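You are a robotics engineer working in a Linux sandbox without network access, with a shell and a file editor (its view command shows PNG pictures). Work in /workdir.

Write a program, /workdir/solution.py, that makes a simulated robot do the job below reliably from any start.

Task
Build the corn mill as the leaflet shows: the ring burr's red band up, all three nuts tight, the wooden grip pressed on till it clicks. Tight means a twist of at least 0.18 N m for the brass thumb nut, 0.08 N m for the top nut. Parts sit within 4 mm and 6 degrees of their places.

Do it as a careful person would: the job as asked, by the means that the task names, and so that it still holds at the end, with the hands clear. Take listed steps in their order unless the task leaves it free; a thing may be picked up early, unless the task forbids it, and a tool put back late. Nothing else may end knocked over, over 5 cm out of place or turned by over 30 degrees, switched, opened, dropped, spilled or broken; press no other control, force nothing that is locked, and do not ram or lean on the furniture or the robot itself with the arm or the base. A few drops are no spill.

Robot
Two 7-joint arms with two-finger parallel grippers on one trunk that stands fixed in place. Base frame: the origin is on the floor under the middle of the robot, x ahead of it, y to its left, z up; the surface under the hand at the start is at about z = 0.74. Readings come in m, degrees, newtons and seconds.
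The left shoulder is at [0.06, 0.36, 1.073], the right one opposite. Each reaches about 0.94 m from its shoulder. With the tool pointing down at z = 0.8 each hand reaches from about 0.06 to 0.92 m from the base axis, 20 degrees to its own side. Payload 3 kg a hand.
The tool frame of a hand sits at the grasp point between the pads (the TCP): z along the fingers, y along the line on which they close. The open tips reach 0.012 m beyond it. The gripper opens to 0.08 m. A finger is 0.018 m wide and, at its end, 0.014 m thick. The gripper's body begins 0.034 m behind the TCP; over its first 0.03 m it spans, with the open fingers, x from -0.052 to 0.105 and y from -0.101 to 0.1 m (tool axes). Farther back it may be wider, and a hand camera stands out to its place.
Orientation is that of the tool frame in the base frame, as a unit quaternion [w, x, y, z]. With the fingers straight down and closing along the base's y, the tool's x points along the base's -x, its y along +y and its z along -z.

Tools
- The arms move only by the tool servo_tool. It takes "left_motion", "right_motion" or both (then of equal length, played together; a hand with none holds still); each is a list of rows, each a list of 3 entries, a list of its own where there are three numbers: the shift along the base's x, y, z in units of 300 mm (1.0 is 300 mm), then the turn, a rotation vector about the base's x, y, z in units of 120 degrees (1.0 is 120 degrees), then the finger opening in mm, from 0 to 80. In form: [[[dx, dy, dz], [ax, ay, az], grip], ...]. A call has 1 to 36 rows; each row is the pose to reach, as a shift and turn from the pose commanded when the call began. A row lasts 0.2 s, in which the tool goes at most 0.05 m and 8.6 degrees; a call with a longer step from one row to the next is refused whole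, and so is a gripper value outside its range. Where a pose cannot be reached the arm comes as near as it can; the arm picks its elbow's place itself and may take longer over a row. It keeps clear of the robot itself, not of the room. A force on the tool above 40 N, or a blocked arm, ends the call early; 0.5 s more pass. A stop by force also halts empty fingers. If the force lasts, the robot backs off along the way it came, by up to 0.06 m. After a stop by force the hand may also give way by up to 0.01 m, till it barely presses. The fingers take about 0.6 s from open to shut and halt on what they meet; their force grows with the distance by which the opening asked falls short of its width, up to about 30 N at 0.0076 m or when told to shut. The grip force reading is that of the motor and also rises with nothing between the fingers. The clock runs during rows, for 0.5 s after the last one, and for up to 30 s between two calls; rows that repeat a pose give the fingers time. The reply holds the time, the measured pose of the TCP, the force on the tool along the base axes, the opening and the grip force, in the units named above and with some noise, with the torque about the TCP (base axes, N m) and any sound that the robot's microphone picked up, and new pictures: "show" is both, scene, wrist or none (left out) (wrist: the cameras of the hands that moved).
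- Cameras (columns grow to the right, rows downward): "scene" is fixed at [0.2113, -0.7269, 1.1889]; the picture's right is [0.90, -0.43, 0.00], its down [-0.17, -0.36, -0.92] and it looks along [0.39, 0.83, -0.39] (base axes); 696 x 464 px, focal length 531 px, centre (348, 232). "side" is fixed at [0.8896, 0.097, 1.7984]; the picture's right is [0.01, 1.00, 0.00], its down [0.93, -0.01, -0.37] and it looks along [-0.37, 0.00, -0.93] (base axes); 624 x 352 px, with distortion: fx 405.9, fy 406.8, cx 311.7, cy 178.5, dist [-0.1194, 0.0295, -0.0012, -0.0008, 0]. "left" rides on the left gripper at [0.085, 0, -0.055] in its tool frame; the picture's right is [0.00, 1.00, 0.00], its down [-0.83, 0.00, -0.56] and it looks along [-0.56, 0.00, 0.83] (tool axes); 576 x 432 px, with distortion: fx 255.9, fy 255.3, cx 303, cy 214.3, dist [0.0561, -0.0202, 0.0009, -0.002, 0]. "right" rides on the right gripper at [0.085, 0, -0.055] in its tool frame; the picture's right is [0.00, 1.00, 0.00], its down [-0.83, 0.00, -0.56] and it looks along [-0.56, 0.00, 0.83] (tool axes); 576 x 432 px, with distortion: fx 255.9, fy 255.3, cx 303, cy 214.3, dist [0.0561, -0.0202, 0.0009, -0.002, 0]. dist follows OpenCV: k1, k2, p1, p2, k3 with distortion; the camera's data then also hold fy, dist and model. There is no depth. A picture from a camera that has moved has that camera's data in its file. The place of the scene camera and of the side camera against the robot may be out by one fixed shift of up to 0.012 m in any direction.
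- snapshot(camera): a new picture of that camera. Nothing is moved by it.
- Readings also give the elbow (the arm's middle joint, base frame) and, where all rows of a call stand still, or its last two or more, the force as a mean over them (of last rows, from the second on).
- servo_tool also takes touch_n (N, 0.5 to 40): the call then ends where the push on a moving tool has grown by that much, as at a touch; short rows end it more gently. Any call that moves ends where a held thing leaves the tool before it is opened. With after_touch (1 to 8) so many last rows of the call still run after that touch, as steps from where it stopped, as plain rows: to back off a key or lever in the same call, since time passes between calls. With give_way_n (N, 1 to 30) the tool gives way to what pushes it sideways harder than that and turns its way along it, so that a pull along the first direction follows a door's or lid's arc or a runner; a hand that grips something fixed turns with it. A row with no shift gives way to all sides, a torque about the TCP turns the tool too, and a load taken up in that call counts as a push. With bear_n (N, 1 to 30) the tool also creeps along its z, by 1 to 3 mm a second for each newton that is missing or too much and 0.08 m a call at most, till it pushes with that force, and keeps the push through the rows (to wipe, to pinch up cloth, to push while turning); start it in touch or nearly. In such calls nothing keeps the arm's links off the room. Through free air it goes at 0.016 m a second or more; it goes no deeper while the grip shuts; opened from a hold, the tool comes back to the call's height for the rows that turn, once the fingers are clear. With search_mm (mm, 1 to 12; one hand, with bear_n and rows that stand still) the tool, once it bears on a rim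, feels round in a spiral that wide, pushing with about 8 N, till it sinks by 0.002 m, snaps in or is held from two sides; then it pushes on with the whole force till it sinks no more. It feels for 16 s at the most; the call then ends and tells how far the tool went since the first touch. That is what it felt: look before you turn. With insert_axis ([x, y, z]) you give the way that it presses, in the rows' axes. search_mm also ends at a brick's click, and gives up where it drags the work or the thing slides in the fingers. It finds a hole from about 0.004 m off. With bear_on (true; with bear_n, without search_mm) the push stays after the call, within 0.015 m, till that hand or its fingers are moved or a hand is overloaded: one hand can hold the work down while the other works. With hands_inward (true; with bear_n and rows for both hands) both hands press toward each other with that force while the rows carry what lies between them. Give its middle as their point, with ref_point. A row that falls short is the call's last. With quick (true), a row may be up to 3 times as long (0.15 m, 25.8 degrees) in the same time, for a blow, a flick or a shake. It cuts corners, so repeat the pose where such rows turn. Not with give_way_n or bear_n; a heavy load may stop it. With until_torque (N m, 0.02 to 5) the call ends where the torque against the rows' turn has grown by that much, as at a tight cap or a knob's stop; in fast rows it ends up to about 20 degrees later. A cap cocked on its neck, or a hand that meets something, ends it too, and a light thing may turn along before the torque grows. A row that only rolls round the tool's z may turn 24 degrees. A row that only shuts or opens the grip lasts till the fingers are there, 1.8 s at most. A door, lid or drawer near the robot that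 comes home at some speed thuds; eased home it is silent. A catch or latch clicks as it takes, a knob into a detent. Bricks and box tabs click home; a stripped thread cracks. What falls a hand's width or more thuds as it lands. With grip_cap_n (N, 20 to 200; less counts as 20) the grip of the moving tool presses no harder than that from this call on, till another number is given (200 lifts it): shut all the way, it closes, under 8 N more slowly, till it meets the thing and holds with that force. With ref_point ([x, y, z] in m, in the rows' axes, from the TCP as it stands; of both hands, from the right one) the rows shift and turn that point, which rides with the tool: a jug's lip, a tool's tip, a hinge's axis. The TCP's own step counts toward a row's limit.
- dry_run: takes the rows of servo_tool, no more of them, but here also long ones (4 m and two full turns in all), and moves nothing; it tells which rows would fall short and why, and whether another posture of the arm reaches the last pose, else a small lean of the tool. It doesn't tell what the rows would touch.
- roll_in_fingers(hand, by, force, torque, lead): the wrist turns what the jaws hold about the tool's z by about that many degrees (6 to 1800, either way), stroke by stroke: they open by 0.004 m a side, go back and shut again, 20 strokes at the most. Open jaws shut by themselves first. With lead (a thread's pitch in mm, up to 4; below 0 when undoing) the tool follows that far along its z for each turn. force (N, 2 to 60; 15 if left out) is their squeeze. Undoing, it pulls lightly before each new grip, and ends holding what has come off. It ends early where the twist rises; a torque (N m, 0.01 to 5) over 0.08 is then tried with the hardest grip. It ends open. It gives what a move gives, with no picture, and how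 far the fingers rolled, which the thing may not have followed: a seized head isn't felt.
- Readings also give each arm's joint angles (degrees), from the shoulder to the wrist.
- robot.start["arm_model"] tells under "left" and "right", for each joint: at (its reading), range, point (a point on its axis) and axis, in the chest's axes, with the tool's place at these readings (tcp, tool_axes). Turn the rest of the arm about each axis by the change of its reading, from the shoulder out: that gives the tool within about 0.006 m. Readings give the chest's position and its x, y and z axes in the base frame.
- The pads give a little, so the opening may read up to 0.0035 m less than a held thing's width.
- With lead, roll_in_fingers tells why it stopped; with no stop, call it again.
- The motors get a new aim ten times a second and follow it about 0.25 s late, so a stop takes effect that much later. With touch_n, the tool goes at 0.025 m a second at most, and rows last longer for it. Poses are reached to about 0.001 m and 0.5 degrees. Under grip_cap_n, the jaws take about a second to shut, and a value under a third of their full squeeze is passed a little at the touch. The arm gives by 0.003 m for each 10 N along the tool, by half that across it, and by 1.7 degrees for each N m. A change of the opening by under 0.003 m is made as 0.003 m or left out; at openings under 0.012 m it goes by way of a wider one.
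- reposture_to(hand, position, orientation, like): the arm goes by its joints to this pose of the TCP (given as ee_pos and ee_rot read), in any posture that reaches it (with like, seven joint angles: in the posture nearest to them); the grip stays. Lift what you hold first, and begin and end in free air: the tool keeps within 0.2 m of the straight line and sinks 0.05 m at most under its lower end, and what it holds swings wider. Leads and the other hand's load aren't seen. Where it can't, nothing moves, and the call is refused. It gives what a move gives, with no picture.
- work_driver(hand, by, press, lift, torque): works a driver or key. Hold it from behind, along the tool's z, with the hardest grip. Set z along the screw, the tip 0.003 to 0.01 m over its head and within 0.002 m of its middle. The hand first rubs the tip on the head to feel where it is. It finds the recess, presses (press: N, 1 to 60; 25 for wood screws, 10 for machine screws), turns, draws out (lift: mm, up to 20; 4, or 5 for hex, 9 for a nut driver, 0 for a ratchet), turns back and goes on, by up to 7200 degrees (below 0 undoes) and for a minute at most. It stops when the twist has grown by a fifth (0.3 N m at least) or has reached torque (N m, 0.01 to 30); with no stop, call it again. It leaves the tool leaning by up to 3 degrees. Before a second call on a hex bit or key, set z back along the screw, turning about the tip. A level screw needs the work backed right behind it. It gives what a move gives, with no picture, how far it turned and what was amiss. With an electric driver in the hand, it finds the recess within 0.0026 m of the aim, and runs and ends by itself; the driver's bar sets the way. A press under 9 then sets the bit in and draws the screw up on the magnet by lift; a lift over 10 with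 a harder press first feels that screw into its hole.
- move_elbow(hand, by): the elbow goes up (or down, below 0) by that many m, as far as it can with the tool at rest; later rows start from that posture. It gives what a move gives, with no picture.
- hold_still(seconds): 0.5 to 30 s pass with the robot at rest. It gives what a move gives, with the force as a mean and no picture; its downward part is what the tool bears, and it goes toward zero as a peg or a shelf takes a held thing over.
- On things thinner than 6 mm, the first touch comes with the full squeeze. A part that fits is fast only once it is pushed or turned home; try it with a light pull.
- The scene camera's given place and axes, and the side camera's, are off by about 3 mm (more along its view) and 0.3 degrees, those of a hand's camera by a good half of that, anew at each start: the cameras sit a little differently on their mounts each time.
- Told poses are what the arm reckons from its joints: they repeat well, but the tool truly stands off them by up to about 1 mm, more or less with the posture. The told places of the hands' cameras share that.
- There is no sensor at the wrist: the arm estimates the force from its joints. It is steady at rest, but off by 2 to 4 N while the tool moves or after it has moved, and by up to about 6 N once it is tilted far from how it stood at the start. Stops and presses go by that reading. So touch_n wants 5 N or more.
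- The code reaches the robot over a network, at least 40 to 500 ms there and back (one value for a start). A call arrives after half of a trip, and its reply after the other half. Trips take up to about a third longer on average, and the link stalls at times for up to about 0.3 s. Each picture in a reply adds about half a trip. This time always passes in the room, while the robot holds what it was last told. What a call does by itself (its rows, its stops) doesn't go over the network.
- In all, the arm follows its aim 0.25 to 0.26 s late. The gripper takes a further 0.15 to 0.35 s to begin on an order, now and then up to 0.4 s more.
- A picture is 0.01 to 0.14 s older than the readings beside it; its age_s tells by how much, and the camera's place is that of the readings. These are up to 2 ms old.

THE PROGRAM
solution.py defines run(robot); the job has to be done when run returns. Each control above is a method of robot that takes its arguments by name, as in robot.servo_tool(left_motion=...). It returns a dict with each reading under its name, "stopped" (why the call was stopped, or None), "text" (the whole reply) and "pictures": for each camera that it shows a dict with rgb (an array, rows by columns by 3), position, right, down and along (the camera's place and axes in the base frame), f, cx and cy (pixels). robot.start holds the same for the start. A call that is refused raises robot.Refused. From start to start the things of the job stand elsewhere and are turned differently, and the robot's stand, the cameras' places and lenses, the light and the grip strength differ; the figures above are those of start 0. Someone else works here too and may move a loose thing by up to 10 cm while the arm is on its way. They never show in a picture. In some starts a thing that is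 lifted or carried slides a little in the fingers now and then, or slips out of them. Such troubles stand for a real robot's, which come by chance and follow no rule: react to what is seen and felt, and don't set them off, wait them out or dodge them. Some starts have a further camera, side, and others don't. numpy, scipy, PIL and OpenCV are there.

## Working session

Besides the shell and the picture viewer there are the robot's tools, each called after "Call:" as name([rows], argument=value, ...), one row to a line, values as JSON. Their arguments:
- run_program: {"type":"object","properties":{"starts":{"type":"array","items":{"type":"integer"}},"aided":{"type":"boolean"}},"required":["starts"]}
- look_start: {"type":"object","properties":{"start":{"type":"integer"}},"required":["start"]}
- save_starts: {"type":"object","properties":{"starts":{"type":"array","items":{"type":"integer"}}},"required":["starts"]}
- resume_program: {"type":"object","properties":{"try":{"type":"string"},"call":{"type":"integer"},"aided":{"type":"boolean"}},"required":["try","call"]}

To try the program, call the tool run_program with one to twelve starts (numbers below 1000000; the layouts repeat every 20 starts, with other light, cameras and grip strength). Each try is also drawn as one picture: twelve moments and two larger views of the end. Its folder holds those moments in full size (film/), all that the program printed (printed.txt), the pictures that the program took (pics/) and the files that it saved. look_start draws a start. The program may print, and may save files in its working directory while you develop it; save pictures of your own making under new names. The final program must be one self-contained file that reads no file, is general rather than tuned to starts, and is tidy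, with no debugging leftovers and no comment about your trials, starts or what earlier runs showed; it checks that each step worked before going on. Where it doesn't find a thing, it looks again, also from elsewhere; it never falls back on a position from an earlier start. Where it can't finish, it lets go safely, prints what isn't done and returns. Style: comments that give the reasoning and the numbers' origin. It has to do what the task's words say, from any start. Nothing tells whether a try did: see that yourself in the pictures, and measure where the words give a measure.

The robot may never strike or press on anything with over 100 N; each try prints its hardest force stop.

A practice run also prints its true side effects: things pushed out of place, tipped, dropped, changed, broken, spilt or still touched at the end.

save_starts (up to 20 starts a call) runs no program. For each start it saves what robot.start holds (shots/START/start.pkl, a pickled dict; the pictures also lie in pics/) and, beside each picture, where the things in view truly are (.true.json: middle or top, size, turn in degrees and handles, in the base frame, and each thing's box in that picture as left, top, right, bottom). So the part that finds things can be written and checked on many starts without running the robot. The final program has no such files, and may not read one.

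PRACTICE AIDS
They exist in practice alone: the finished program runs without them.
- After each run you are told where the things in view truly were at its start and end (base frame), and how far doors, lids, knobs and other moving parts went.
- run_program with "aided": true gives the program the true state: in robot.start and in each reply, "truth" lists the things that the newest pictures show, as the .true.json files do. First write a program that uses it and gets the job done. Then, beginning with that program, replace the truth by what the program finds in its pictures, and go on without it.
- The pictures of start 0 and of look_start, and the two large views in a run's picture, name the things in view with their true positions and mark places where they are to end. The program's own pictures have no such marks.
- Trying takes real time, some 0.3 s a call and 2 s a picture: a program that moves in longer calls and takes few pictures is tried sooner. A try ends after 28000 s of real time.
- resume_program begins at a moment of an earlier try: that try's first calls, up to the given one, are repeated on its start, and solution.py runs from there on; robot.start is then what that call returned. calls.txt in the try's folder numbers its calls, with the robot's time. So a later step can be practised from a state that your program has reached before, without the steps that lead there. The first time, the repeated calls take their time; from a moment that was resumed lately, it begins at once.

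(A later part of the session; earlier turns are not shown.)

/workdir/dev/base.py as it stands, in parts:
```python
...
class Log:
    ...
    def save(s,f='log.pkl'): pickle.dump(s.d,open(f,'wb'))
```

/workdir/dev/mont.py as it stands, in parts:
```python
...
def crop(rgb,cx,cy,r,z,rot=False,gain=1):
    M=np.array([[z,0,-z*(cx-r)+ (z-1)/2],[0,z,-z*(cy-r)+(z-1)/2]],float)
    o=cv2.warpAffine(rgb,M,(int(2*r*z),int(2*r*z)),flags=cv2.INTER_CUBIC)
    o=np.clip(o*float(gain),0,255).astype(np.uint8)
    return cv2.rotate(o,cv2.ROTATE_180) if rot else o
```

Call:
run_program(starts=[389,390,391,392,393,394,395,396,397,398,399,400], aided=false)

```text
start 389: the program ran to its end; ended at 1498 s after 697 calls; force stops 0; side effects: none; picture: runs/041_start389/film.png
truly, at the start (base frame, m): mill body middle [0.47, 0.047, 0.82], turned 177.0 degrees; meal drawer middle [0.28, 0.145, 0.758], turned -28.0 degrees; spindle middle [0.419, 0.217, 0.818], turned -69.0 degrees; cone burr middle [0.412, 0.38, 0.754], turned 106.0 degrees; ring burr middle [0.594, 0.215, 0.754], turned 92.0 degrees; copper hopper middle [0.286, 0.385, 0.765], turned 136.0 degrees; bridge middle [0.47, -0.228, 0.746], turned 14.0 degrees; spacer middle [0.251, -0.141, 0.75], turned -58.0 degrees; crank middle [0.634, -0.247, 0.751], turned -104.0 degrees; brass thumb nut middle [0.561, -0.139, 0.747], turned 40.0 degrees; brass thumb nut middle [0.51, -0.105, 0.747], turned -56.0 degrees; top nut middle [0.371, -0.31, 0.75], turned 20.0 degrees; wooden grip middle [0.371, -0.409, 0.756], turned 28.0 degrees; mill leaflet middle [0.759, 0.042, 0.873], turned -91.0 degrees; peg block middle [0.419, 0.217, 0.75], turned -69.0 degrees
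truly, at the end (base frame, m): mill body middle [0.47, 0.046, 0.82], turned 177.0 degrees; meal drawer middle [0.47, 0.049, 0.772], turned 177.0 degrees; spindle middle [0.469, 0.025, 0.862], turned -12.0 degrees; cone burr middle [0.469, 0.024, 0.823], turned -60.0 degrees; ring burr middle [0.469, 0.024, 0.821], turned 14.0 degrees; copper hopper middle [0.469, 0.024, 0.852], turned -179.0 degrees; bridge middle [0.47, 0.024, 0.884], turned -3.0 degrees; spacer middle [0.469, 0.025, 0.9], turned -123.0 degrees; crank middle [0.43, 0.027, 0.919], turned 178.0 degrees; brass thumb nut middle [0.532, 0.021, 0.897], turned -56.0 degrees; brass thumb nut middle [0.405, 0.027, 0.897], turned -118.0 degrees; top nut middle [0.469, 0.025, 0.931], turned -87.0 degrees; wooden grip middle [0.39, 0.029, 0.932], turned -94.0 degrees
The mill is built.

start 390: the program ran to its end; ended at 1375 s after 671 calls; force stops 0; side effects: none; picture: runs/041_start390/film.png
truly, at the start (base frame, m): mill body middle [0.417, -0.025, 0.82], turned 116.0 degrees; meal drawer middle [0.302, 0.19, 0.758], turned -92.0 degrees; spindle middle [0.513, 0.154, 0.818], turned -76.0 degrees; cone burr middle [0.469, 0.368, 0.754], turned -165.0 degrees; ring burr middle [0.574, 0.271, 0.754], turned 4.0 degrees; copper hopper middle [0.306, 0.328, 0.765], turned 74.0 degrees; bridge middle [0.553, -0.379, 0.746], turned 18.0 degrees; spacer middle [0.507, -0.246, 0.75], turned 84.0 degrees; crank middle [0.548, -0.255, 0.751], turned -90.0 degrees; brass thumb nut middle [0.248, -0.02, 0.747], turned -97.0 degrees; brass thumb nut middle [0.413, -0.199, 0.747], turned -179.0 degrees; top nut middle [0.287, -0.287, 0.75], turned 78.0 degrees; wooden grip middle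 [0.333, -0.21, 0.756], turned 129.0 degrees; peg block middle [0.513, 0.154, 0.75], turned -76.0 degrees; mill leaflet middle [0.742, -0.109, 0.873], turned -90.0 degrees
truly, at the end (base frame, m): mill body middle [0.416, -0.026, 0.82], turned 116.0 degrees; meal drawer middle [0.418, -0.025, 0.772], turned 116.0 degrees; spindle middle [0.395, -0.036, 0.862], turned -75.0 degrees; cone burr middle [0.395, -0.036, 0.823], turned -85.0 degrees; ring burr middle [0.395, -0.037, 0.821], turned 14.0 degrees; copper hopper middle [0.395, -0.037, 0.852], turned 54.0 degrees; bridge middle [0.396, -0.036, 0.884], turned 116.0 degrees; spacer middle [0.396, -0.036, 0.9], turned 23.0 degrees; crank middle [0.378, 0.0, 0.919], turned 115.0 degrees; brass thumb nut middle [0.367, 0.022, 0.897], turned -138.0 degrees; brass thumb nut middle [0.423, -0.093, 0.897], turned 34.0 degrees; top nut middle [0.395, -0.036, 0.931], turned 136.0 degrees; wooden grip middle [0.361, 0.036, 0.932], turned 154.0 degrees
Trouble: the hopper isn't where it was.
The mill is built.

start 391: the program ran to its end; ended at 1378 s after 683 calls; force stops 0; side effects: none; picture: runs/041_start391/film.png
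truly, at the start (base frame, m): mill body middle [0.491, -0.052, 0.82], turned -103.0 degrees; meal drawer middle [0.273, 0.079, 0.758], turned 140.0 degrees; spindle middle [0.448, 0.144, 0.818], turned -109.0 degrees; cone burr middle [0.705, 0.122, 0.754], turned -143.0 degrees; ring burr middle [0.475, 0.254, 0.754], turned 152.0 degrees; copper hopper middle [0.359, 0.285, 0.765], turned -108.0 degrees; bridge middle [0.491, -0.332, 0.746], turned -53.0 degrees; spacer middle [0.379, -0.198, 0.75], turned 70.0 degrees; crank middle [0.272, -0.136, 0.751], turned -5.0 degrees; brass thumb nut middle [0.302, -0.199, 0.747], turned -6.0 degrees; brass thumb nut middle [0.309, -0.382, 0.747], turned -84.0 degrees; top nut middle [0.391, -0.311, 0.75], turned -176.0 degrees; wooden grip middle [0.305, -0.439, 0.756], turned 155.0 degrees; peg block middle [0.448, 0.144, 0.75], turned -109.0 degrees; mill leaflet middle [0.753, -0.156, 0.873], turned -87.0 degrees
truly, at the end (base frame, m): mill body middle [0.491, -0.052, 0.82], turned -103.0 degrees; meal drawer middle [0.489, -0.052, 0.772], turned -103.0 degrees; spindle middle [0.513, -0.058, 0.862], turned -174.0 degrees; cone burr middle [0.513, -0.057, 0.823], turned 54.0 degrees; ring burr middle [0.513, -0.057, 0.821], turned -176.0 degrees; copper hopper middle [0.513, -0.057, 0.852], turned -60.0 degrees; bridge middle [0.513, -0.057, 0.884], turned 76.0 degrees; spacer middle [0.513, -0.058, 0.9], turned -21.0 degrees; crank middle [0.504, -0.097, 0.919], turned -103.0 degrees; brass thumb nut middle [0.527, 0.005, 0.897], turned -158.0 degrees; brass thumb nut middle [0.499, -0.12, 0.897], turned 122.0 degrees; top nut middle [0.513, -0.058, 0.931], turned -139.0 degrees; wooden grip middle [0.496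, -0.136, 0.932], turned 69.0 degrees; mustard powder tin middle [0.338, 0.87, 0.749], turned -90.0 degrees
The mill is built.

start 392: the program ran to its end; ended at 1387 s after 716 calls; force stops 0; side effects: none; picture: runs/041_start392/film.png
truly, at the start (base frame, m): mill body middle [0.501, -0.036, 0.82], turned -91.0 degrees; meal drawer middle [0.391, 0.174, 0.758], turned 159.0 degrees; spindle middle [0.582, 0.152, 0.818], turned -71.0 degrees; cone burr middle [0.666, -0.131, 0.754], turned -53.0 degrees; ring burr middle [0.634, 0.296, 0.754], turned 62.0 degrees; copper hopper middle [0.411, 0.373, 0.765], turned 141.0 degrees; bridge middle [0.588, -0.421, 0.746], turned -159.0 degrees; spacer middle [0.565, 0.087, 0.75], turned -96.0 degrees; crank middle [0.666, -0.281, 0.751], turned -92.0 degrees; brass thumb nut middle [0.373, 0.069, 0.747], turned -74.0 degrees; brass thumb nut middle [0.356, -0.284, 0.747], turned -163.0 degrees; top nut middle [0.385, -0.237, 0.75], turned 87.0 degrees; wooden grip middle [0.676, -0.193, 0.756], turned 69.0 degrees; peg block middle [0.582, 0.152, 0.75], turned -71.0 degrees; mill leaflet middle [0.831, -0.109, 0.873], turned -96.0 degrees
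truly, at the end (base frame, m): mill body middle [0.5, -0.036, 0.82], turned -91.0 degrees; meal drawer middle [0.498, -0.037, 0.772], turned -91.0 degrees; spindle middle [0.523, -0.036, 0.862], turned -160.0 degrees; cone burr middle [0.523, -0.036, 0.823], turned 67.0 degrees; ring burr middle [0.522, -0.036, 0.821], turned 45.0 degrees; copper hopper middle [0.522, -0.037, 0.852], turned -158.0 degrees; bridge middle [0.522, -0.036, 0.884], turned -92.0 degrees; spacer middle [0.523, -0.036, 0.9], turned 165.0 degrees; crank middle [0.523, -0.076, 0.919], turned -91.0 degrees; brass thumb nut middle [0.524, 0.027, 0.897], turned 128.0 degrees; brass thumb nut middle [0.522, -0.101, 0.897], turned -151.0 degrees; top nut middle [0.523, -0.037, 0.931], turned 63.0 degrees; wooden grip middle [0.522, -0.116, 0.932], turned 156.0 degrees
Trouble: the bridge isn't where it was.
Trouble: the bridge isn't where it was.
The mill is built.

start 393: the program ran to its end; ended at 1372 s after 684 calls; force stops 0; side effects: none; picture: runs/041_start393/film.png
truly, at the start (base frame, m): mill body middle [0.529, -0.036, 0.82], turned -108.0 degrees; meal drawer middle [0.518, 0.176, 0.758], turned -68.0 degrees; spindle middle [0.682, 0.155, 0.818], turned -113.0 degrees; cone burr middle [0.7, 0.072, 0.754], turned -159.0 degrees; ring burr middle [0.738, 0.256, 0.754], turned -87.0 degrees; copper hopper middle [0.549, 0.311, 0.765], turned -73.0 degrees; bridge middle [0.71, -0.065, 0.746], turned 69.0 degrees; spacer middle [0.606, -0.185, 0.75], turned 77.0 degrees; crank middle [0.589, -0.309, 0.751], turned -117.0 degrees; brass thumb nut middle [0.415, -0.292, 0.747], turned -21.0 degrees; brass thumb nut middle [0.543, -0.185, 0.747],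 turned 136.0 degrees; top nut middle [0.457, -0.189, 0.75], turned -147.0 degrees; wooden grip middle [0.604, -0.407, 0.756], turned -65.0 degrees; peg block middle [0.682, 0.155, 0.75], turned -113.0 degrees; mill leaflet middle [0.906, -0.11, 0.873], turned -97.0 degrees
truly, at the end (base frame, m): mill body middle [0.528, -0.036, 0.82], turned -108.0 degrees; meal drawer middle [0.526, -0.035, 0.772], turned -108.0 degrees; cone burr middle [0.55, -0.043, 0.823], turned -106.0 degrees; ring burr middle [0.55, -0.043, 0.821], turned 165.0 degrees; copper hopper middle [0.55, -0.042, 0.852], turned -180.0 degrees; bridge middle [0.55, -0.043, 0.884], turned 71.0 degrees; spacer middle [0.549, -0.044, 0.9], turned -39.0 degrees; crank middle [0.538, -0.082, 0.919], turned -107.0 degrees; brass thumb nut middle [0.57, 0.018, 0.897], turned 176.0 degrees; brass thumb nut middle [0.53, -0.104, 0.897], turned 147.0 degrees; top nut middle [0.549, -0.044, 0.931], turned -151.0 degrees; wooden grip middle [0.526, -0.119, 0.932], turned 38.0 degrees
Trouble: the bridge isn't where it was.
Trouble: the bridge isn't where it was.
The mill is built.

start 394: the program ran to its end; ended at 1466 s after 707 calls; force stops 0; side effects: none; picture: runs/041_start394/film.png
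truly, at the start (base frame, m): mill body middle [0.43, 0.033, 0.82], turned -90.0 degrees; meal drawer middle [0.611, 0.332, 0.758], turned 95.0 degrees; spindle middle [0.492, 0.185, 0.818], turned -70.0 degrees; cone burr middle [0.246, -0.014, 0.754], turned -139.0 degrees; ring burr middle [0.444, 0.371, 0.754], turned -102.0 degrees; copper hopper middle [0.275, 0.424, 0.765], turned 83.0 degrees; bridge middle [0.588, -0.212, 0.746], turned 98.0 degrees; spacer middle [0.499, -0.185, 0.75], turned 40.0 degrees; crank middle [0.429, -0.185, 0.751], turned 103.0 degrees; brass thumb nut middle [0.569, -0.04, 0.747], turned 157.0 degrees; brass thumb nut middle [0.497, -0.301, 0.747], turned -104.0 degrees; top nut middle [0.354, -0.163, 0.75], turned 56.0 degrees; wooden grip middle [0.362, -0.218, 0.756], turned 80.0 degrees; mill leaflet middle [0.741, -0.023, 0.873], turned -91.0 degrees; peg block middle [0.492, 0.185, 0.75], turned -70.0 degrees
truly, at the end (base frame, m): mill body middle [0.428, 0.032, 0.82], turned -90.0 degrees; meal drawer middle [0.426, 0.031, 0.772], turned -90.0 degrees; spindle middle [0.45, 0.031, 0.862], turned -161.0 degrees; cone burr middle [0.451, 0.032, 0.823], turned 125.0 degrees; ring burr middle [0.45, 0.032, 0.821], turned -102.0 degrees; copper hopper middle [0.45, 0.032, 0.852], turned 115.0 degrees; bridge middle [0.45, 0.032, 0.884], turned 89.0 degrees; spacer middle [0.45, 0.031, 0.9], turned -76.0 degrees; crank middle [0.45, -0.009, 0.919], turned -90.0 degrees; brass thumb nut middle [0.451, 0.096, 0.897], turned -19.0 degrees; brass thumb nut middle [0.45, -0.032, 0.897], turned 62.0 degrees; top nut middle [0.45, 0.031, 0.931], turned 61.0 degrees; wooden grip middle [0.449, -0.048, 0.932], turned 79.0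 degrees
Trouble: the thumb nut slipped out of the fingers.
The mill is built.

start 395: the program ran to its end; ended at 1327 s after 708 calls; force stops 0; side effects: none; picture: runs/041_start395/film.png
truly, at the start (base frame, m): mill body middle [0.529, 0.069, 0.82], turned -93.0 degrees; meal drawer middle [0.374, 0.249, 0.758], turned -88.0 degrees; spindle middle [0.505, 0.216, 0.818], turned -102.0 degrees; cone burr middle [0.767, 0.289, 0.754], turned -79.0 degrees; ring burr middle [0.674, 0.159, 0.754], turned 89.0 degrees; copper hopper middle [0.565, 0.371, 0.765], turned 114.0 degrees; bridge middle [0.579, -0.286, 0.746], turned -118.0 degrees; spacer middle [0.357, 0.132, 0.75], turned 31.0 degrees; crank middle [0.506, -0.114, 0.751], turned 143.0 degrees; brass thumb nut middle [0.375, -0.124, 0.747], turned 161.0 degrees; brass thumb nut middle [0.467, -0.219, 0.747], turned -87.0 degrees; top nut middle [0.37, 0.043, 0.75], turned -67.0 degrees; wooden grip middle [0.683, -0.163, 0.756], turned -142.0 degrees; peg block middle [0.505, 0.216, 0.75], turned -102.0 degrees; mill leaflet middle [0.847, -0.033, 0.873], turned -90.0 degrees
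truly, at the end (base frame, m): mill body middle [0.528, 0.069, 0.82], turned -93.0 degrees; meal drawer middle [0.525, 0.069, 0.772], turned -93.0 degrees; spindle middle [0.55, 0.068, 0.862], turned -102.0 degrees; cone burr middle [0.55, 0.068, 0.823], turned -176.0 degrees; ring burr middle [0.55, 0.068, 0.821], turned 26.0 degrees; copper hopper middle [0.551, 0.067, 0.852], turned 48.0 degrees; bridge middle [0.549, 0.069, 0.884], turned -93.0 degrees; spacer middle [0.55, 0.068, 0.9], turned -62.0 degrees; crank middle [0.549, 0.028, 0.919], turned -92.0 degrees; brass thumb nut middle [0.553, 0.132, 0.897], turned 4.0 degrees; brass thumb nut middle [0.547, 0.004, 0.897], turned 36.0 degrees; top nut middle [0.55, 0.067, 0.931], turned -49.0 degrees; wooden grip middle [0.547, -0.012, 0.932], turned -84.0 degrees
The mill is built.

start 396: the program ran to its end; ended at 1523 s after 448 calls; force stops 0; side effects: none; picture: runs/041_start396/film.png
truly, at the start (base frame, m): mill body middle [0.421, 0.02, 0.82], turned -90.0 degrees; meal drawer middle [0.379, 0.205, 0.758], turned -91.0 degrees; spindle middle [0.503, 0.198, 0.818], turned -69.0 degrees; cone burr middle [0.48, 0.325, 0.754], turned 10.0 degrees; ring burr middle [0.25, 0.171, 0.754], turned -66.0 degrees; copper hopper middle [0.371, 0.41, 0.765], turned 108.0 degrees; bridge middle [0.491, -0.279, 0.746], turned 139.0 degrees; spacer middle [0.213, -0.137, 0.75], turned -17.0 degrees; crank middle [0.253, 0.017, 0.751], turned 42.0 degrees; brass thumb nut middle [0.489, -0.372, 0.747], turned 99.0 degrees; brass thumb nut middle [0.449, -0.12, 0.747], turned 178.0 degrees; top nut middle [0.563, -0.165, 0.75], turned 104.0 degrees; wooden grip middle [0.564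, -0.059, 0.756], turned 146.0 degrees; mill leaflet middle [0.715, 0.056, 0.873], turned -87.0 degrees; peg block middle [0.503, 0.198, 0.75], turned -69.0 degrees
truly, at the end (base frame, m): mill body middle [0.424, 0.014, 0.82], turned -93.0 degrees; meal drawer middle [0.421, 0.013, 0.772], turned -93.0 degrees; spindle middle [0.447, 0.013, 0.862], turned 30.0 degrees; cone burr middle [0.447, 0.013, 0.822], turned -18.0 degrees; ring burr middle [0.447, 0.012, 0.821], turned -54.0 degrees; copper hopper middle [0.446, 0.013, 0.852], turned 18.0 degrees; bridge middle [0.447, 0.014, 0.884], turned -94.0 degrees; spacer middle [0.213, -0.137, 0.75], turned -17.0 degrees; crank middle [0.7, -0.301, 0.751], turned -30.0 degrees; brass thumb nut middle [0.489, -0.372, 0.747], turned 99.0 degrees; brass thumb nut middle [0.451, 0.076, 0.897], turned -99.0 degrees; top nut middle [0.563, -0.165, 0.75], turned 104.0 degrees; wooden grip middle [0.564, -0.059, 0.756], turned 146.0 degrees
Trouble: the ring burr isn't where it was.
Trouble: the thumb nut slipped out of the fingers.
Trouble: the thumb nut doesn't show between the fingers.
Trouble: the thumb nut doesn't show between the fingers.
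Trouble: the thumb nut doesn't get tight.
Trouble: the thumb nut doesn't get tight.
Trouble: no hand gets at the thumb nut on the mill.
Trouble: no hand gets at the thumb nut on the mill.
Trouble: no hand gets at the thumb nut on the mill.
Trouble: no hand gets at the thumb nut on the mill.
Stopped, as no hand gets at the thumb nut on the mill. Not done: tighten that thumb nut, put a thumb nut on, tighten that thumb nut, fit the spacer, fit the crank, put the top nut on, tighten the top nut, point the crank along the bridge, put the grip on, press the grip home.

start 397: the program ran to its end; ended at 915 s after 396 calls; force stops 0; side effects: none; picture: runs/041_start397/film.png
truly, at the start (base frame, m): mill body middle [0.525, 0.025, 0.82], turned -92.0 degrees; meal drawer middle [0.322, 0.108, 0.758], turned -107.0 degrees; spindle middle [0.447, 0.193, 0.818], turned -81.0 degrees; cone burr middle [0.46, 0.407, 0.754], turned -37.0 degrees; ring burr middle [0.63, 0.337, 0.754], turned -21.0 degrees; copper hopper middle [0.32, 0.348, 0.765], turned 69.0 degrees; bridge middle [0.479, -0.41, 0.746], turned 122.0 degrees; spacer middle [0.499, -0.156, 0.75], turned -58.0 degrees; crank middle [0.351, -0.424, 0.751], turned -16.0 degrees; brass thumb nut middle [0.234, -0.035, 0.747], turned 36.0 degrees; brass thumb nut middle [0.301, -0.057, 0.747], turned -109.0 degrees; top nut middle [0.386, -0.056, 0.75], turned 0.0 degrees; wooden grip middle [0.26, -0.181, 0.756], turned 93.0 degrees; mill leaflet middle [0.755, 0.032, 0.873], turned -89.0 degrees; peg block middle [0.447, 0.193, 0.75], turned -81.0 degrees
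truly, at the end (base frame, m): mill body middle [0.527, 0.024, 0.82], turned -93.0 degrees; meal drawer middle [0.524, 0.024, 0.772], turned -93.0 degrees; spindle middle [0.549, 0.023, 0.862], turned -153.0 degrees; cone burr middle [0.549, 0.023, 0.822], turned 133.0 degrees; ring burr middle [0.549, 0.022, 0.821], turned 127.0 degrees; copper hopper middle [0.549, 0.022, 0.852], turned -51.0 degrees; bridge middle [0.549, 0.023, 0.884], turned -93.0 degrees; spacer middle [0.549, 0.024, 0.9], turned 0.0 degrees; crank middle [0.351, -0.424, 0.751], turned -16.0 degrees; brass thumb nut middle [0.546, -0.041, 0.897], turned 160.0 degrees; brass thumb nut middle [0.552, 0.087, 0.897], turned 119.0 degrees; top nut middle [0.386, -0.056, 0.75], turned 0.0 degrees; wooden grip middle [0.26, -0.181, 0.756], turned 93.0 degrees
Trouble: the bridge isn't where it was.
Trouble: the right arm can't move so.
Trouble: the right arm can't move so.
Trouble: the right arm can't move so.
Trouble: the right arm can't move so.
Trouble: the right arm can't move so.
Trouble: the right arm can't move so.
Trouble: the right arm can't move so.
Trouble: the right arm can't move so.
Stopped, as the right arm can't move so. Not done: fit the crank, put the top nut on, tighten the top nut, point the crank along the bridge, put the grip on, press the grip home.

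start 398: the program ran to its end; ended at 1344 s after 688 calls; force stops 0; side effects: none; picture: runs/041_start398/film.png
truly, at the start (base frame, m): mill body middle [0.528, 0.094, 0.82], turned -2.0 degrees; meal drawer middle [0.329, 0.384, 0.758], turned 178.0 degrees; spindle middle [0.429, 0.29, 0.818], turned -124.0 degrees; cone burr middle [0.52, 0.239, 0.754], turned 119.0 degrees; ring burr middle [0.657, 0.292, 0.754], turned 124.0 degrees; copper hopper middle [0.284, 0.049, 0.765], turned 110.0 degrees; bridge middle [0.511, -0.307, 0.746], turned -2.0 degrees; spacer middle [0.33, 0.171, 0.75], turned -5.0 degrees; crank middle [0.285, -0.078, 0.751], turned -139.0 degrees; brass thumb nut middle [0.398, -0.116, 0.747], turned 2.0 degrees; brass thumb nut middle [0.418, -0.037, 0.747], turned 58.0 degrees; top nut middle [0.496, -0.056, 0.75], turned 98.0 degrees; wooden grip middle [0.408, -0.228, 0.756], turned 24.0 degrees; mill leaflet middle [0.768, -0.021, 0.873], turned -93.0 degrees; peg block middle [0.429, 0.29, 0.75], turned -124.0 degrees
truly, at the end (base frame, m): mill body middle [0.527, 0.095, 0.82], turned -2.0 degrees; meal drawer middle [0.528, 0.093, 0.772], turned -2.0 degrees; spindle middle [0.529, 0.118, 0.862], turned -132.0 degrees; cone burr middle [0.528, 0.118, 0.823], turned -61.0 degrees; ring burr middle [0.529, 0.118, 0.821], turned -13.0 degrees; copper hopper middle [0.529, 0.117, 0.852], turned 154.0 degrees; bridge middle [0.528, 0.117, 0.884], turned -2.0 degrees; spacer middle [0.529, 0.117, 0.9], turned -160.0 degrees; crank middle [0.569, 0.117, 0.919], turned -1.0 degrees; brass thumb nut middle [0.592, 0.115, 0.897], turned 80.0 degrees; brass thumb nut middle [0.464, 0.12, 0.897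], turned -85.0 degrees; top nut middle [0.53, 0.117, 0.931], turned 85.0 degrees; wooden grip middle [0.609, 0.116, 0.932], turned 84.0 degrees
The mill is built.

start 399: the program ran to its end; ended at 970 s after 391 calls; force stops 0; side effects: none; picture: runs/041_start399/film.png
truly, at the start (base frame, m): mill body middle [0.447, 0.07, 0.82], turned -76.0 degrees; meal drawer middle [0.406, 0.276, 0.758], turned -102.0 degrees; spindle middle [0.624, 0.235, 0.818], turned -80.0 degrees; cone burr middle [0.539, 0.375, 0.754], turned 119.0 degrees; ring burr middle [0.451, 0.402, 0.754], turned 34.0 degrees; copper hopper middle [0.329, 0.427, 0.765], turned -19.0 degrees; bridge middle [0.469, -0.202, 0.746], turned -114.0 degrees; spacer middle [0.295, 0.249, 0.75], turned 82.0 degrees; crank middle [0.615, -0.013, 0.751], turned -55.0 degrees; brass thumb nut middle [0.356, -0.18, 0.747], turned 33.0 degrees; brass thumb nut middle [0.286, 0.045, 0.747], turned 97.0 degrees; top nut middle [0.286, -0.166, 0.75], turned 107.0 degrees; wooden grip middle [0.594, -0.13, 0.756], turned 113.0 degrees; peg block middle [0.624, 0.235, 0.75], turned -80.0 degrees; mill leaflet middle [0.816, 0.119, 0.873], turned -85.0 degrees
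truly, at the end (base frame, m): mill body middle [0.491, 0.098, 0.82], turned -112.0 degrees; meal drawer middle [0.489, 0.1, 0.772], turned -112.0 degrees; spindle middle [0.511, 0.089, 0.862], turned -171.0 degrees; cone burr middle [0.512, 0.089, 0.822], turned 67.0 degrees; ring burr middle [0.512, 0.089, 0.821], turned -8.0 degrees; copper hopper middle [0.512, 0.089, 0.852], turned 7.0 degrees; bridge middle [0.512, 0.088, 0.884], turned -112.0 degrees; spacer middle [0.295, 0.249, 0.75], turned 82.0 degrees; crank middle [0.615, -0.013, 0.751], turned -55.0 degrees; brass thumb nut middle [0.356, -0.18, 0.747], turned 33.0 degrees; brass thumb nut middle [0.536, 0.148, 0.897], turned -23.0 degrees; top nut middle [0.286, -0.166, 0.75], turned 107.0 degrees; wooden grip middle [0.594, -0.13, 0.756], turned 113.0 degrees
Trouble: the thumb nut slipped out of the fingers.
Trouble: the thumb nut doesn't show between the fingers.
Trouble: the thumb nut doesn't show between the fingers.
Trouble: the thumb nut doesn't show between the fingers.
Trouble: the thumb nut doesn't get tight.
Trouble: no hand gets at the thumb nut on the mill.
Trouble: no hand gets at the thumb nut on the mill.
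Trouble: no hand gets at the thumb nut on the mill.
Trouble: no hand gets at the thumb nut on the mill.
Stopped, as no hand gets at the thumb nut on the mill. Not done: tighten that thumb nut, put a thumb nut on, tighten that thumb nut, fit the spacer, fit the crank, put the top nut on, tighten the top nut, point the crank along the bridge, put the grip on, press the grip home.

start 400: the program ran to its end; ended at 1859 s after 961 calls; force stops 0; side effects: none; picture: runs/041_start400/film.png
truly, at the start (base frame, m): mill body middle [0.555, 0.115, 0.82], turned 174.0 degrees; meal drawer middle [0.473, 0.332, 0.758], turned -72.0 degrees; spindle middle [0.64, 0.309, 0.818], turned -86.0 degrees; cone burr middle [0.687, 0.221, 0.754], turned -90.0 degrees; ring burr middle [0.667, 0.418, 0.754], turned -93.0 degrees; copper hopper middle [0.506, 0.472, 0.765], turned 157.0 degrees; bridge middle [0.735, -0.196, 0.746], turned 172.0 degrees; spacer middle [0.716, -0.02, 0.75], turned 178.0 degrees; crank middle [0.677, -0.281, 0.751], turned -18.0 degrees; brass thumb nut middle [0.64, -0.114, 0.747], turned -38.0 degrees; brass thumb nut middle [0.403, 0.014, 0.747], turned -115.0 degrees; top nut middle [0.533, -0.339, 0.75], turned 128.0 degrees; wooden grip middle [0.514, -0.11, 0.756], turned -75.0 degrees; peg block middle [0.64, 0.309, 0.75], turned -86.0 degrees
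truly, at the end (base frame, m): mill body middle [0.555, 0.115, 0.82], turned 174.0 degrees; meal drawer middle [0.555, 0.118, 0.772], turned 174.0 degrees; spindle middle [0.552, 0.093, 0.862], turned -136.0 degrees; cone burr middle [0.552, 0.093, 0.823], turned 45.0 degrees; ring burr middle [0.552, 0.093, 0.821], turned -130.0 degrees; copper hopper middle [0.553, 0.093, 0.852], turned 154.0 degrees; bridge middle [0.553, 0.094, 0.884], turned 173.0 degrees; spacer middle [0.552, 0.093, 0.9], turned 56.0 degrees; crank middle [0.513, 0.098, 0.919], turned 173.0 degrees; brass thumb nut middle [0.489, 0.1, 0.897], turned -6.0 degrees; brass thumb nut middle [0.616, 0.086, 0.897], turned -143.0 degrees; top nut middle [0.552, 0.093, 0.931], turned 174.0 degrees; wooden grip middle [0.473, 0.102, 0.932], turned 1.0 degrees
Trouble: the drawer slipped out of the fingers.
Trouble: the drawer slipped out of the fingers.
Trouble: the bridge doesn't go down.
Trouble: the bridge slipped out of the fingers.
Trouble: the thumb nut slipped out of the fingers.
Trouble: the thumb nut slipped out of the fingers.
The mill is built.
```

```bash
cd /workdir/runs; ls 041_start396 041_start396/pics | head -20; ls 041_start396/pics | wc -l; sed -n 225,330p 041_start396/calls.txt | cut -c1-260
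```

```text
041_start396:
calls.txt
film
film.png
pics
printed.txt
solution.py

041_start396/pics:
000_left.json
000_left.png
000_right.json
000_right.png
000_scene.json
000_scene.png
000_side.json
000_side.png
007_left.json
007_left.png
009_right.json
168
225 426.3 s servo_tool
226 427.6 s servo_tool
227 428.4 s servo_tool
228 429.6 s servo_tool
229 446.8 s servo_tool
230 447.8 s servo_tool
231 449.1 s servo_tool
232 449.9 s servo_tool
233 451.1 s servo_tool
234 452.0 s servo_tool
235 452.8 s servo_tool
236 454.8 s servo_tool
237 456.2 s servo_tool
238 457.8 s servo_tool
239 458.9 s hold_still
240 459.1 s snapshot
241 463.4 s servo_tool
242 465.3 s reposture_to
243 466.7 s reposture_to
244 467.8 s reposture_to
245 468.9 s hold_still
246 469.0 s snapshot
247 471.7 s servo_tool
248 472.9 s hold_still
249 473.0 s snapshot
250 475.0 s servo_tool
251 476.2 s servo_tool
252 477.5 s servo_tool
253 478.6 s hold_still
254 478.7 s snapshot
255 480.5 s servo_tool
256 487.4 s servo_tool
257 489.3 s reposture_to
258 491.1 s servo_tool
259 494.2 s servo_tool
260 495.4 s hold_still
261 495.5 s snapshot
262 499.5 s reposture_to
263 502.7 s reposture_to
264 505.7 s reposture_to
265 508.2 s servo_tool
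266 511.3 s servo_tool
267 512.4 s hold_still
268 512.6 s snapshot
269 516.2 s reposture_to
270 517.2 s servo_tool
271 520.3 s servo_tool
272 521.4 s hold_still
273 521.5 s snapshot
274 523.7 s reposture_to
275 526.8 s reposture_to
276 529.9 s reposture_to
277 532.0 s reposture_to
278 534.0 s reposture_to
279 535.1 s servo_tool
280 538.1 s servo_tool
281 539.2 s hold_still
282 539.4 s snapshot
283 547.1 s servo_tool
284 550.0 s reposture_to
285 552.1 s reposture_to
286 556.2 s reposture_to
287 559.6 s reposture_to
288 561.0 s reposture_to
289 562.1 s hold_still
290 562.2 s snapshot
291 564.9 s servo_tool
292 566.0 s hold_still
293 566.1 s snapshot
294 568.1 s servo_tool
295 569.1 s servo_tool
296 570.5 s servo_tool
297 571.7 s hold_still
298 571.8 s snapshot
299 573.7 s servo_tool
300 577.2 s reposture_to
301 579.7 s reposture_to
302 580.8 s hold_still
303 581.0 s snapshot
304 583.3 s servo_tool
305 584.1 s servo_tool
306 585.5 s servo_tool
307 586.3 s servo_tool
308 587.5 s servo_tool
309 592.6 s servo_tool
310 593.5 s servo_tool
311 594.9 s servo_tool
312 596.5 s servo_tool
313 597.7 s hold_still
314 597.8 s snapshot
315 600.6 s reposture_to
316 602.1 s servo_tool
317 605.1 s servo_tool
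318 606.3 s hold_still
319 606.4 s snapshot
320 611.8 s servo_tool
321 613.2 s reposture_to
322 614.4 s hold_still
323 614.5 s snapshot
324 617.1 s servo_tool
325 618.2 s hold_still
326 618.3 s snapshot
327 620.6 s servo_tool
328 621.8 s servo_tool
329 671.3 s roll_in_fingers
330 672.8 s servo_tool
```

View /workdir/runs/041_start399/film.png

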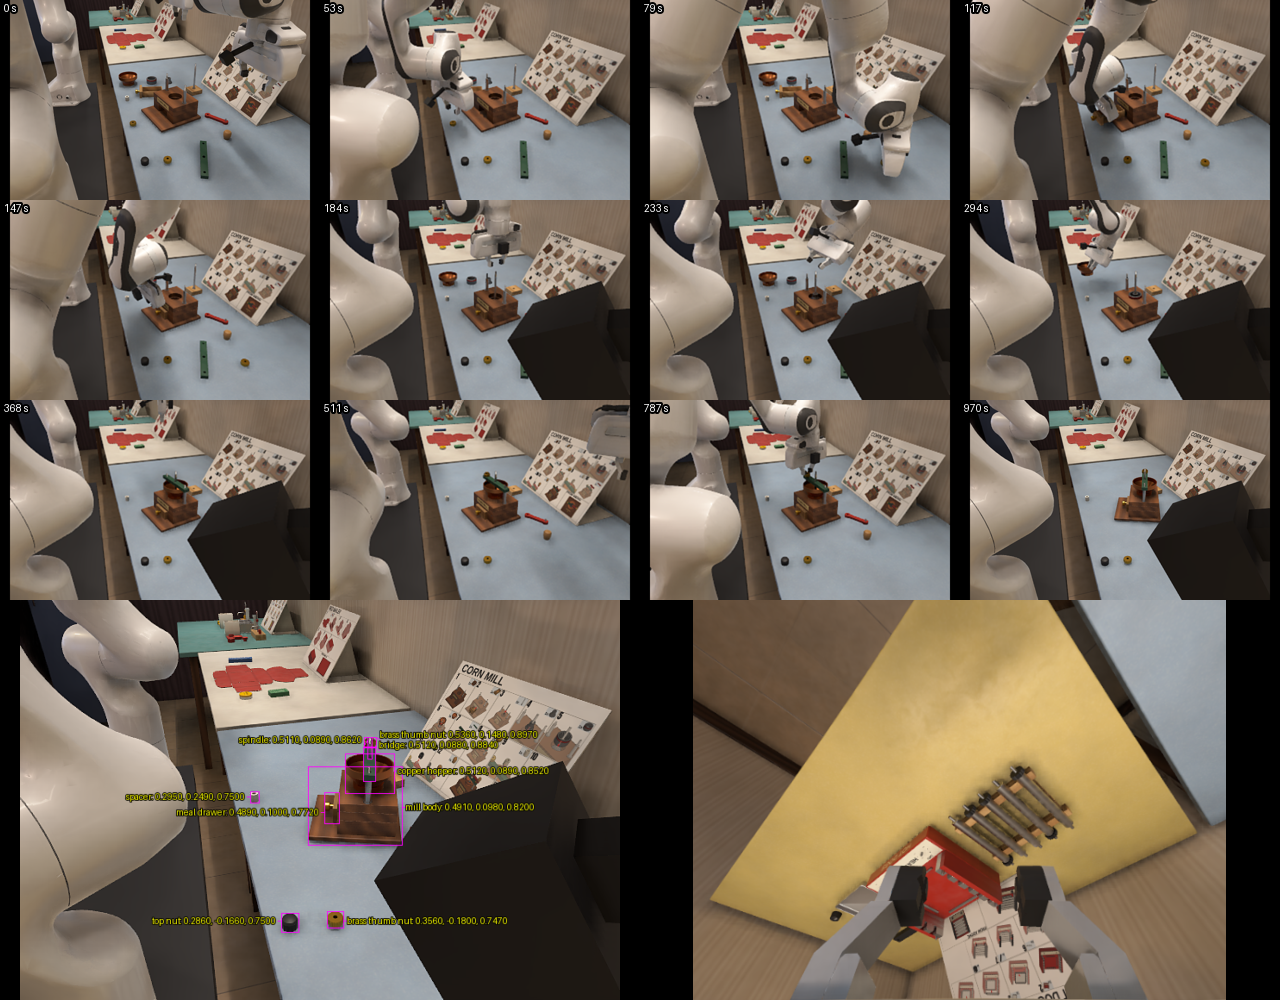

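```bash
cd /workdir/runs; for r in 041_start396 041_start399; do echo $r; grep -n roll_in $r/calls.txt | tr '\n' ';'; echo; ls $r/pics/*.png | sed 's/.*\///' | tail -45 | tr '\n' ' '; echo; done; sed -n 250,300p 041_start399/calls.txt | tr '\n' ';'; cat ../dev/hooks.py
```

```text
041_start396
329:329 671.3 s roll_in_fingers;346:346 742.9 s roll_in_fingers;363:363 812.4 s roll_in_fingers;368:368 867.3 s roll_in_fingers;373:373 921.4 s roll_in_fingers;378:378 975.5 s roll_in_fingers;383:383 1029.5 s roll_in_fingers;388:388 1083.8 s roll_in_fingers;393:393 1137.8 s roll_in_fingers;411:411 1212.1 s roll_in_fingers;416:416 1232.7 s roll_in_fingers;421:421 1287.0 s roll_in_fingers;426:426 1340.2 s roll_in_fingers;431:431 1395.0 s roll_in_fingers;436:436 1449.3 s roll_in_fingers;441:441 1503.5 s roll_in_fingers;
215_left.png 231_left.png 238_right.png 241_right.png 246_right.png 251_right.png 255_right.png 280_right.png 286_right.png 290_right.png 295_right.png 302_right.png 310_left.png 315_left.png 325_right.png 334_left.png 337_left.png 342_left.png 347_left.png 359_left.png 364_left.png 368_left.png 372_left.png 379_left.png 387_right.png 390_right.png 397_right.png 405_left.png 408_left.png 415_left.png 421_left.png 427_left.png 433_left.png 439_left.png 445_left.png 450_left.png 460_right.png 463_right.png 470_right.png 475_right.png 481_right.png 486_right.png 492_right.png 497_right.png 503_right.png 
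041_start399
305:305 563.9 s roll_in_fingers;322:322 643.7 s roll_in_fingers;336:336 715.0 s roll_in_fingers;353:353 786.8 s roll_in_fingers;358:358 844.7 s roll_in_fingers;363:363 900.9 s roll_in_fingers;368:368 922.0 s roll_in_fingers;373:373 931.3 s roll_in_fingers;378:378 939.6 s roll_in_fingers;383:383 947.7 s roll_in_fingers;
176_left.png 185_left.png 191_left.png 194_left.png 199_left.png 205_left.png 214_left.png 219_left.png 223_left.png 228_left.png 233_left.png 236_left.png 249_left.png 256_right.png 259_right.png 264_right.png 272_right.png 277_right.png 283_right.png 288_right.png 293_right.png 296_right.png 301_right.png 306_right.png 318_right.png 326_left.png 331_left.png 339_right.png 342_right.png 349_right.png 357_left.png 360_left.png 367_left.png 372_left.png 375_left.png 382_left.png 390_right.png 393_right.png 400_right.png 406_right.png 412_right.png 417_right.png 422_right.png 427_right.png 433_right.png 
250 426.5 s servo_tool;251 427.6 s hold_still;252 427.6 s snapshot;253 436.6 s servo_tool;254 437.8 s reposture_to;255 438.9 s hold_still;256 438.9 s snapshot;257 441.3 s servo_tool;258 442.4 s hold_still;259 442.4 s snapshot;260 444.3 s servo_tool;261 445.5 s servo_tool;262 446.9 s servo_tool;263 447.9 s hold_still;264 448.0 s snapshot;265 449.6 s servo_tool;266 452.7 s reposture_to;267 454.3 s reposture_to;268 455.3 s hold_still;269 455.5 s snapshot;270 458.9 s servo_tool;271 459.7 s servo_tool;272 461.1 s servo_tool;273 461.8 s servo_tool;274 463.0 s servo_tool;275 468.5 s servo_tool;276 469.3 s servo_tool;277 470.6 s servo_tool;278 472.2 s servo_tool;279 473.3 s hold_still;280 473.3 s snapshot;281 477.5 s reposture_to;282 480.5 s reposture_to;283 484.2 s reposture_to;284 485.8 s servo_tool;285 488.8 s servo_tool;286 489.8 s hold_still;287 489.9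 s snapshot;288 493.5 s reposture_to;289 494.5 s servo_tool;290 497.7 s servo_tool;291 498.7 s hold_still;292 498.8 s snapshot;293 503.9 s servo_tool;294 506.4 s reposture_to;295 508.7 s reposture_to;296 510.9 s reposture_to;297 513.1 s reposture_to;298 514.1 s hold_still;299 514.2 s snapshot;300 516.8 s servo_tool;

# ---------------------------------------------------------------- development hooks (not in the final program)
import io, os, pickle, sys, time, traceback
np.set_printoptions(suppress=True, precision=1, linewidth=220, floatmode='fixed')
NOTE = open('notes.txt', 'w')
_print = print
def note(*a): _print(*a, file=NOTE, flush=True)
def print(*a): _print('#%d' % DEV['n'], *a); note('PRINT', *a)
DEV = dict(n=0, job=None, truth=[], step=0, picture=None)
SHAPE_NAMES = {id(v): k for k, v in list(globals().items()) if isinstance(v, Shape)}
TRUE_NAME = {'drawer': 'meal drawer', 'hopper': 'copper hopper', 'thumb nut': 'brass thumb nut', 'grip': 'wooden grip', 'leaflet': 'mill leaflet'}
TRUE_OFFSET = {'mill body': shift(0, 22.5), 'meal drawer': shift(0, -33), 'crank': shift(-38), 'mill leaflet': shift(0, -96.5)}

class Saver(pickle.Pickler):
    def persistent_id(self, o):
        if isinstance(o, Shape): return 'shape:' + SHAPE_NAMES[id(o)]
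        if isinstance(o, Spy): return 'robot'
        if isinstance(o, type) and o.__name__ in ('Job', 'Arm', 'Thing', 'Hold', 'Eyes', 'Planner', 'Kinematics', 'Seat'): return 'shape:' + o.__name__
        if isinstance(o, dict) and o is DEV['job'].arms[0].readings.get('pictures'): return 'none'
def freeze(job):
    b = io.BytesIO(); Saver(b).dump(job); return b.getvalue()
def thaw(data, robot):
    class Loader(pickle.Unpickler):
        def persistent_load(self, key): return robot if key == 'robot' else None if key == 'none' else globals()[key[6:]]
    return Loader(io.BytesIO(data)).load()
def stack_names():
    return '>'.join(f.name for f in traceback.extract_stack() if f.filename == traceback.extract_stack()[-1].filename and f.name not in (
        'call', 'servo', 'attempt', 'move', 'put', 'run', 'spied', 'record', 'stack_names', 'wrapped', 'logged', 'stay', 'shoot', '<genexpr>', 'step_logged', 'hop'))
def body_frame():
    mill = DEV['job'].mill
    return np.eye(4) if mill.pose is None else inverse(mill.pose)

class Spy:
    def __init__(self, robot): self.robot, self.start, self.Refused = robot, robot.start, robot.Refused
    def __getattr__(self, control):
        def spied(**a):
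            side = a.get('hand') or a.get('camera') or ('left' if 'left_motion' in a else 'right' if 'right_motion' in a else None)
            try: r = getattr(self.robot, control)(**a)
            except self.Refused as e:
                note('REFUSED', control, side, stack_names(), e); raise
            DEV['n'] += 1
            try: record(side, a, {**DEV['job'].arms[0].readings, 'truth': None, 'pictures': None, **r})
            except Exception: note('HOOK', traceback.format_exc())
            return r
        def record(side, a, r):
            if r.get('truth') and r['pictures']: DEV['truth'] = r['truth']
            if control == 'hold_still' and a['seconds'] == 0.5: return r
            B = body_frame(); line = '#%d t%.0f %s %s' % (DEV['n'], r['t'], control[:4], stack_names())
            if side in ('left', 'right'):
                R = Rotation.from_quat(np.roll(r[side + '_ee_rot'], -1)).as_matrix(); Rb = B[:3, :3] @ R
                line += ' %s p%s yaw %.0f lean %.0f F%s w%.1f' % (side[0], apply(B, np.array(r[side + '_ee_pos'])) / MM, math.degrees(math.atan2(-Rb[0, 1], Rb[1, 1])), math.degrees(math.acos(min(1, -R[2, 2]))),
                        B[:3, :3] @ r[side + '_contact_force'], r[side + '_gripper_width'] / MM)
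                if control[:4] in ('repo', 'roll'): line += ' q%s' % np.round(r[side + '_joint angles']).astype(int)
            opts = {k: v for k, v in a.items() if 'motion' not in k and k not in ('hand', 'position', 'orientation', 'like', 'camera', 'insert_axis')}
            extra = [l.replace("the force on the tool changed by as much as was asked; the commanded pose now lies on the row's line, as far along as the tool got", 'TOUCH')
                     for l in r['text'].split('\n') if l and not l.startswith(('t:', 'chest', 'left_', 'right_', 'left joints', 'right joints', 'truth'))]
            note(line, opts or '', extra or '')
            if control == 'snapshot':
                pic = dict(r['pictures'][side]); pic['png'] = cv2.imencode('.png', pic.pop('rgb'))[1]
                with open('log.pkl', 'ab') as f:
                    pickle.dump(dict(n=DEV['n'], where=stack_names(), hand=side, pic=pic, truth=r.get('truth'), job=freeze(DEV['job'])), f)
            return r
        return spied

def versus(thing, pose=None):
    """belief in the body's frame, and its error against the truth"""
    pose = thing.pose if pose is None else pose
    if pose is None: return '%s ?' % thing.name
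    P = body_frame() @ pose if thing is not DEV['job'].mill else pose
    text = '%s%s %s yaw %.1f lean %.1f' % (thing.name, ' LOST' if thing.lost else '', P[:3, 3] / MM, yaw_of(P), lean_of(P))
    ts = [t for t in DEV['truth'] if t['name'] == TRUE_NAME.get(thing.name, thing.name)]
    if ts:
        t = min(ts, key=lambda t: np.linalg.norm(np.array(t['centre']) - pose[:3, 3]))
        T = moved(turn('z', t['yaw']), [*t['centre'][:2], t['foot_top_z'][0]]) @ TRUE_OFFSET.get(t['name'], np.eye(4))
        mid = np.array([0, 0, thing.shape.middle[2]])
        e = body_frame()[:3, :3] @ (apply(pose, mid) - apply(T, mid)) / MM
        text += ' ERR%s%s' % (e, '!!' if np.linalg.norm(e) > 3 else '')
        if thing.symmetry: text += ' dyaw %.1f' % wrap(yaw_of(pose) - t['yaw'], thing.symmetry)
        if t.get('tilt', 0) > 1.5: text += ' truetilt %.0f' % t['tilt']
        if 'nut' in thing.name or thing.name in ('spindle', 'crank'): text += ' trueyaw %.1f' % t['yaw']
    return text
def watch(name):
    inner = getattr(Eyes, name)
    def wrapped(self, thing, *a, **k):
        t0 = time.process_time(); DEV['supports'] = outer = DEV.get('supports', []); DEV['supports'] = mine = []
        try:
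            r = inner(self, thing, *a, **k); return r
        finally:
            DEV['supports'] = outer + mine if len(traceback.extract_stack()) and stack_names().endswith(('measure_mill', 'review')) else []
            if not stack_names().endswith('measure_mill'):
                r = locals().get('r')
                note('     ', name, versus(thing, r.pose if isinstance(r, Fit) else None), 'sup', ' '.join(mine[-4:]), '(%.1fs)' % (time.process_time() - t0))
    setattr(Eyes, name, wrapped)
for _n in ('confirm', 'measure_mill', 'measure_pin', 'measure_load', 'measure_rise', 'measure_crank'): watch(_n)
_fit = fit
def fit(*a, **k):
    r = _fit(*a, **k); DEV.setdefault('supports', []).append('%.2f/%d' % (r.support, r.points)); return r
_search = Eyes.search
def search(self, wanted, pictures):
    t0 = time.process_time(); _search(self, wanted, pictures)
    for t in wanted: note('      search', versus(t))
    note('      search took %.0fs' % (time.process_time() - t0))
Eyes.search = search
_surround = Porter.surround
def logged(self, part, plan):
    note('  PLAN', part.name, plan.pick.arm.side, 'hold', ([*part.holds, *part.slides, plan.hold]).index(plan.hold), 'cost %.1f' % plan.cost)
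    _surround(self, part, plan)
Porter.surround = logged

_examine = Eyes.examine
def examine(self, thing, place, pictures):
    t0 = time.process_time(); DEV['supports'] = []; _examine(self, thing, place, pictures)
    note('      examine', place / MM, versus(thing), 'fell', thing.fell, DEV['supports'], '(%.0fs)' % (time.process_time() - t0))
Eyes.examine = examine

def run(robot):
    robot = Spy(robot); first = 0
    if robot.start['t'] > 1:
        spec = open('/workdir/dev/resume.txt').read().split()
        state = pickle.load(open('/workdir/runs/%s/state_%s.pkl' % tuple(spec[:2]), 'rb'))
        job = thaw(state['job'], robot); first = state['step']; DEV['n'] = int(spec[1]); last = int(spec[2]) if len(spec) > 2 else 99
        job.arms[0].readings.update(robot.start)
    else:
        job = Job(robot); last = int(open('/workdir/dev/last.txt').read()) if os.path.exists('/workdir/dev/last.txt') else 99
        with open('log.pkl', 'ab') as f: pickle.dump(dict(n=0, where='start', start={k: v for k, v in robot.start.items()}), f)
    DEV['job'] = job; DEV['truth'] = robot.start.get('truth', [])
    if first and any(t.lost for t in job.things):
        for t in job.things: t.fell = t.fell or t.lost and bool(t.holds)
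        job.recover()
    steps = list(job.steps())
    for number, (name, step) in list(enumerate(steps))[first:last + 1]:
        note('==== STEP %d %s at call %d cpu %.0f' % (number, name, DEV['n'], time.process_time()))
        DEV['step'] = number
        pickle.dump(dict(job=freeze(job), step=number), open('state_%d.pkl' % DEV['n'], 'wb'))
        if trouble := job.attempt(step):
            print(f"Stopped, as {trouble}. Not done: {', '.join(name for name, _ in steps[number:])}.")
            break
    else:
        print("The mill is built.")
    job.clear_hands()
    note('==== END cpu %.0f' % time.process_time())
```

```bash
cd /workdir; mkdir -p v; python - <<'E'
from PIL import Image, ImageDraw
def sheet(run,names,out,crop=None,cols=4):
    ims=[]
    for n in names:
        im=Image.open(f'runs/{run}/pics/{n}.png').convert('RGB')
        if crop: im=im.crop(crop)
        im=im.resize((400,int(400*im.height/im.width)))
        ImageDraw.Draw(im).text((4,4),n,fill=(255,255,0)); ims.append(im)
    w,h=ims[0].size; rows=-(-len(ims)//cols)
    S=Image.new('RGB',(w*cols,h*rows))
    for i,im in enumerate(ims): S.paste(im,(i%cols*w,i//cols*h))
    S.save(out)
sheet('041_start399','301_right 306_right 318_right 326_left 331_left 339_right 342_right 349_right 357_left 360_left 367_left 372_left'.split(),'v/a399.png',(128,90,448,330))
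sheet('041_start396','334_left 337_left 342_left 347_left 359_left 364_left 368_left 372_left 379_left 387_right 390_right 397_right'.split(),'v/a396.png',(128,90,448,330))
E
```

```text
(no output)
```

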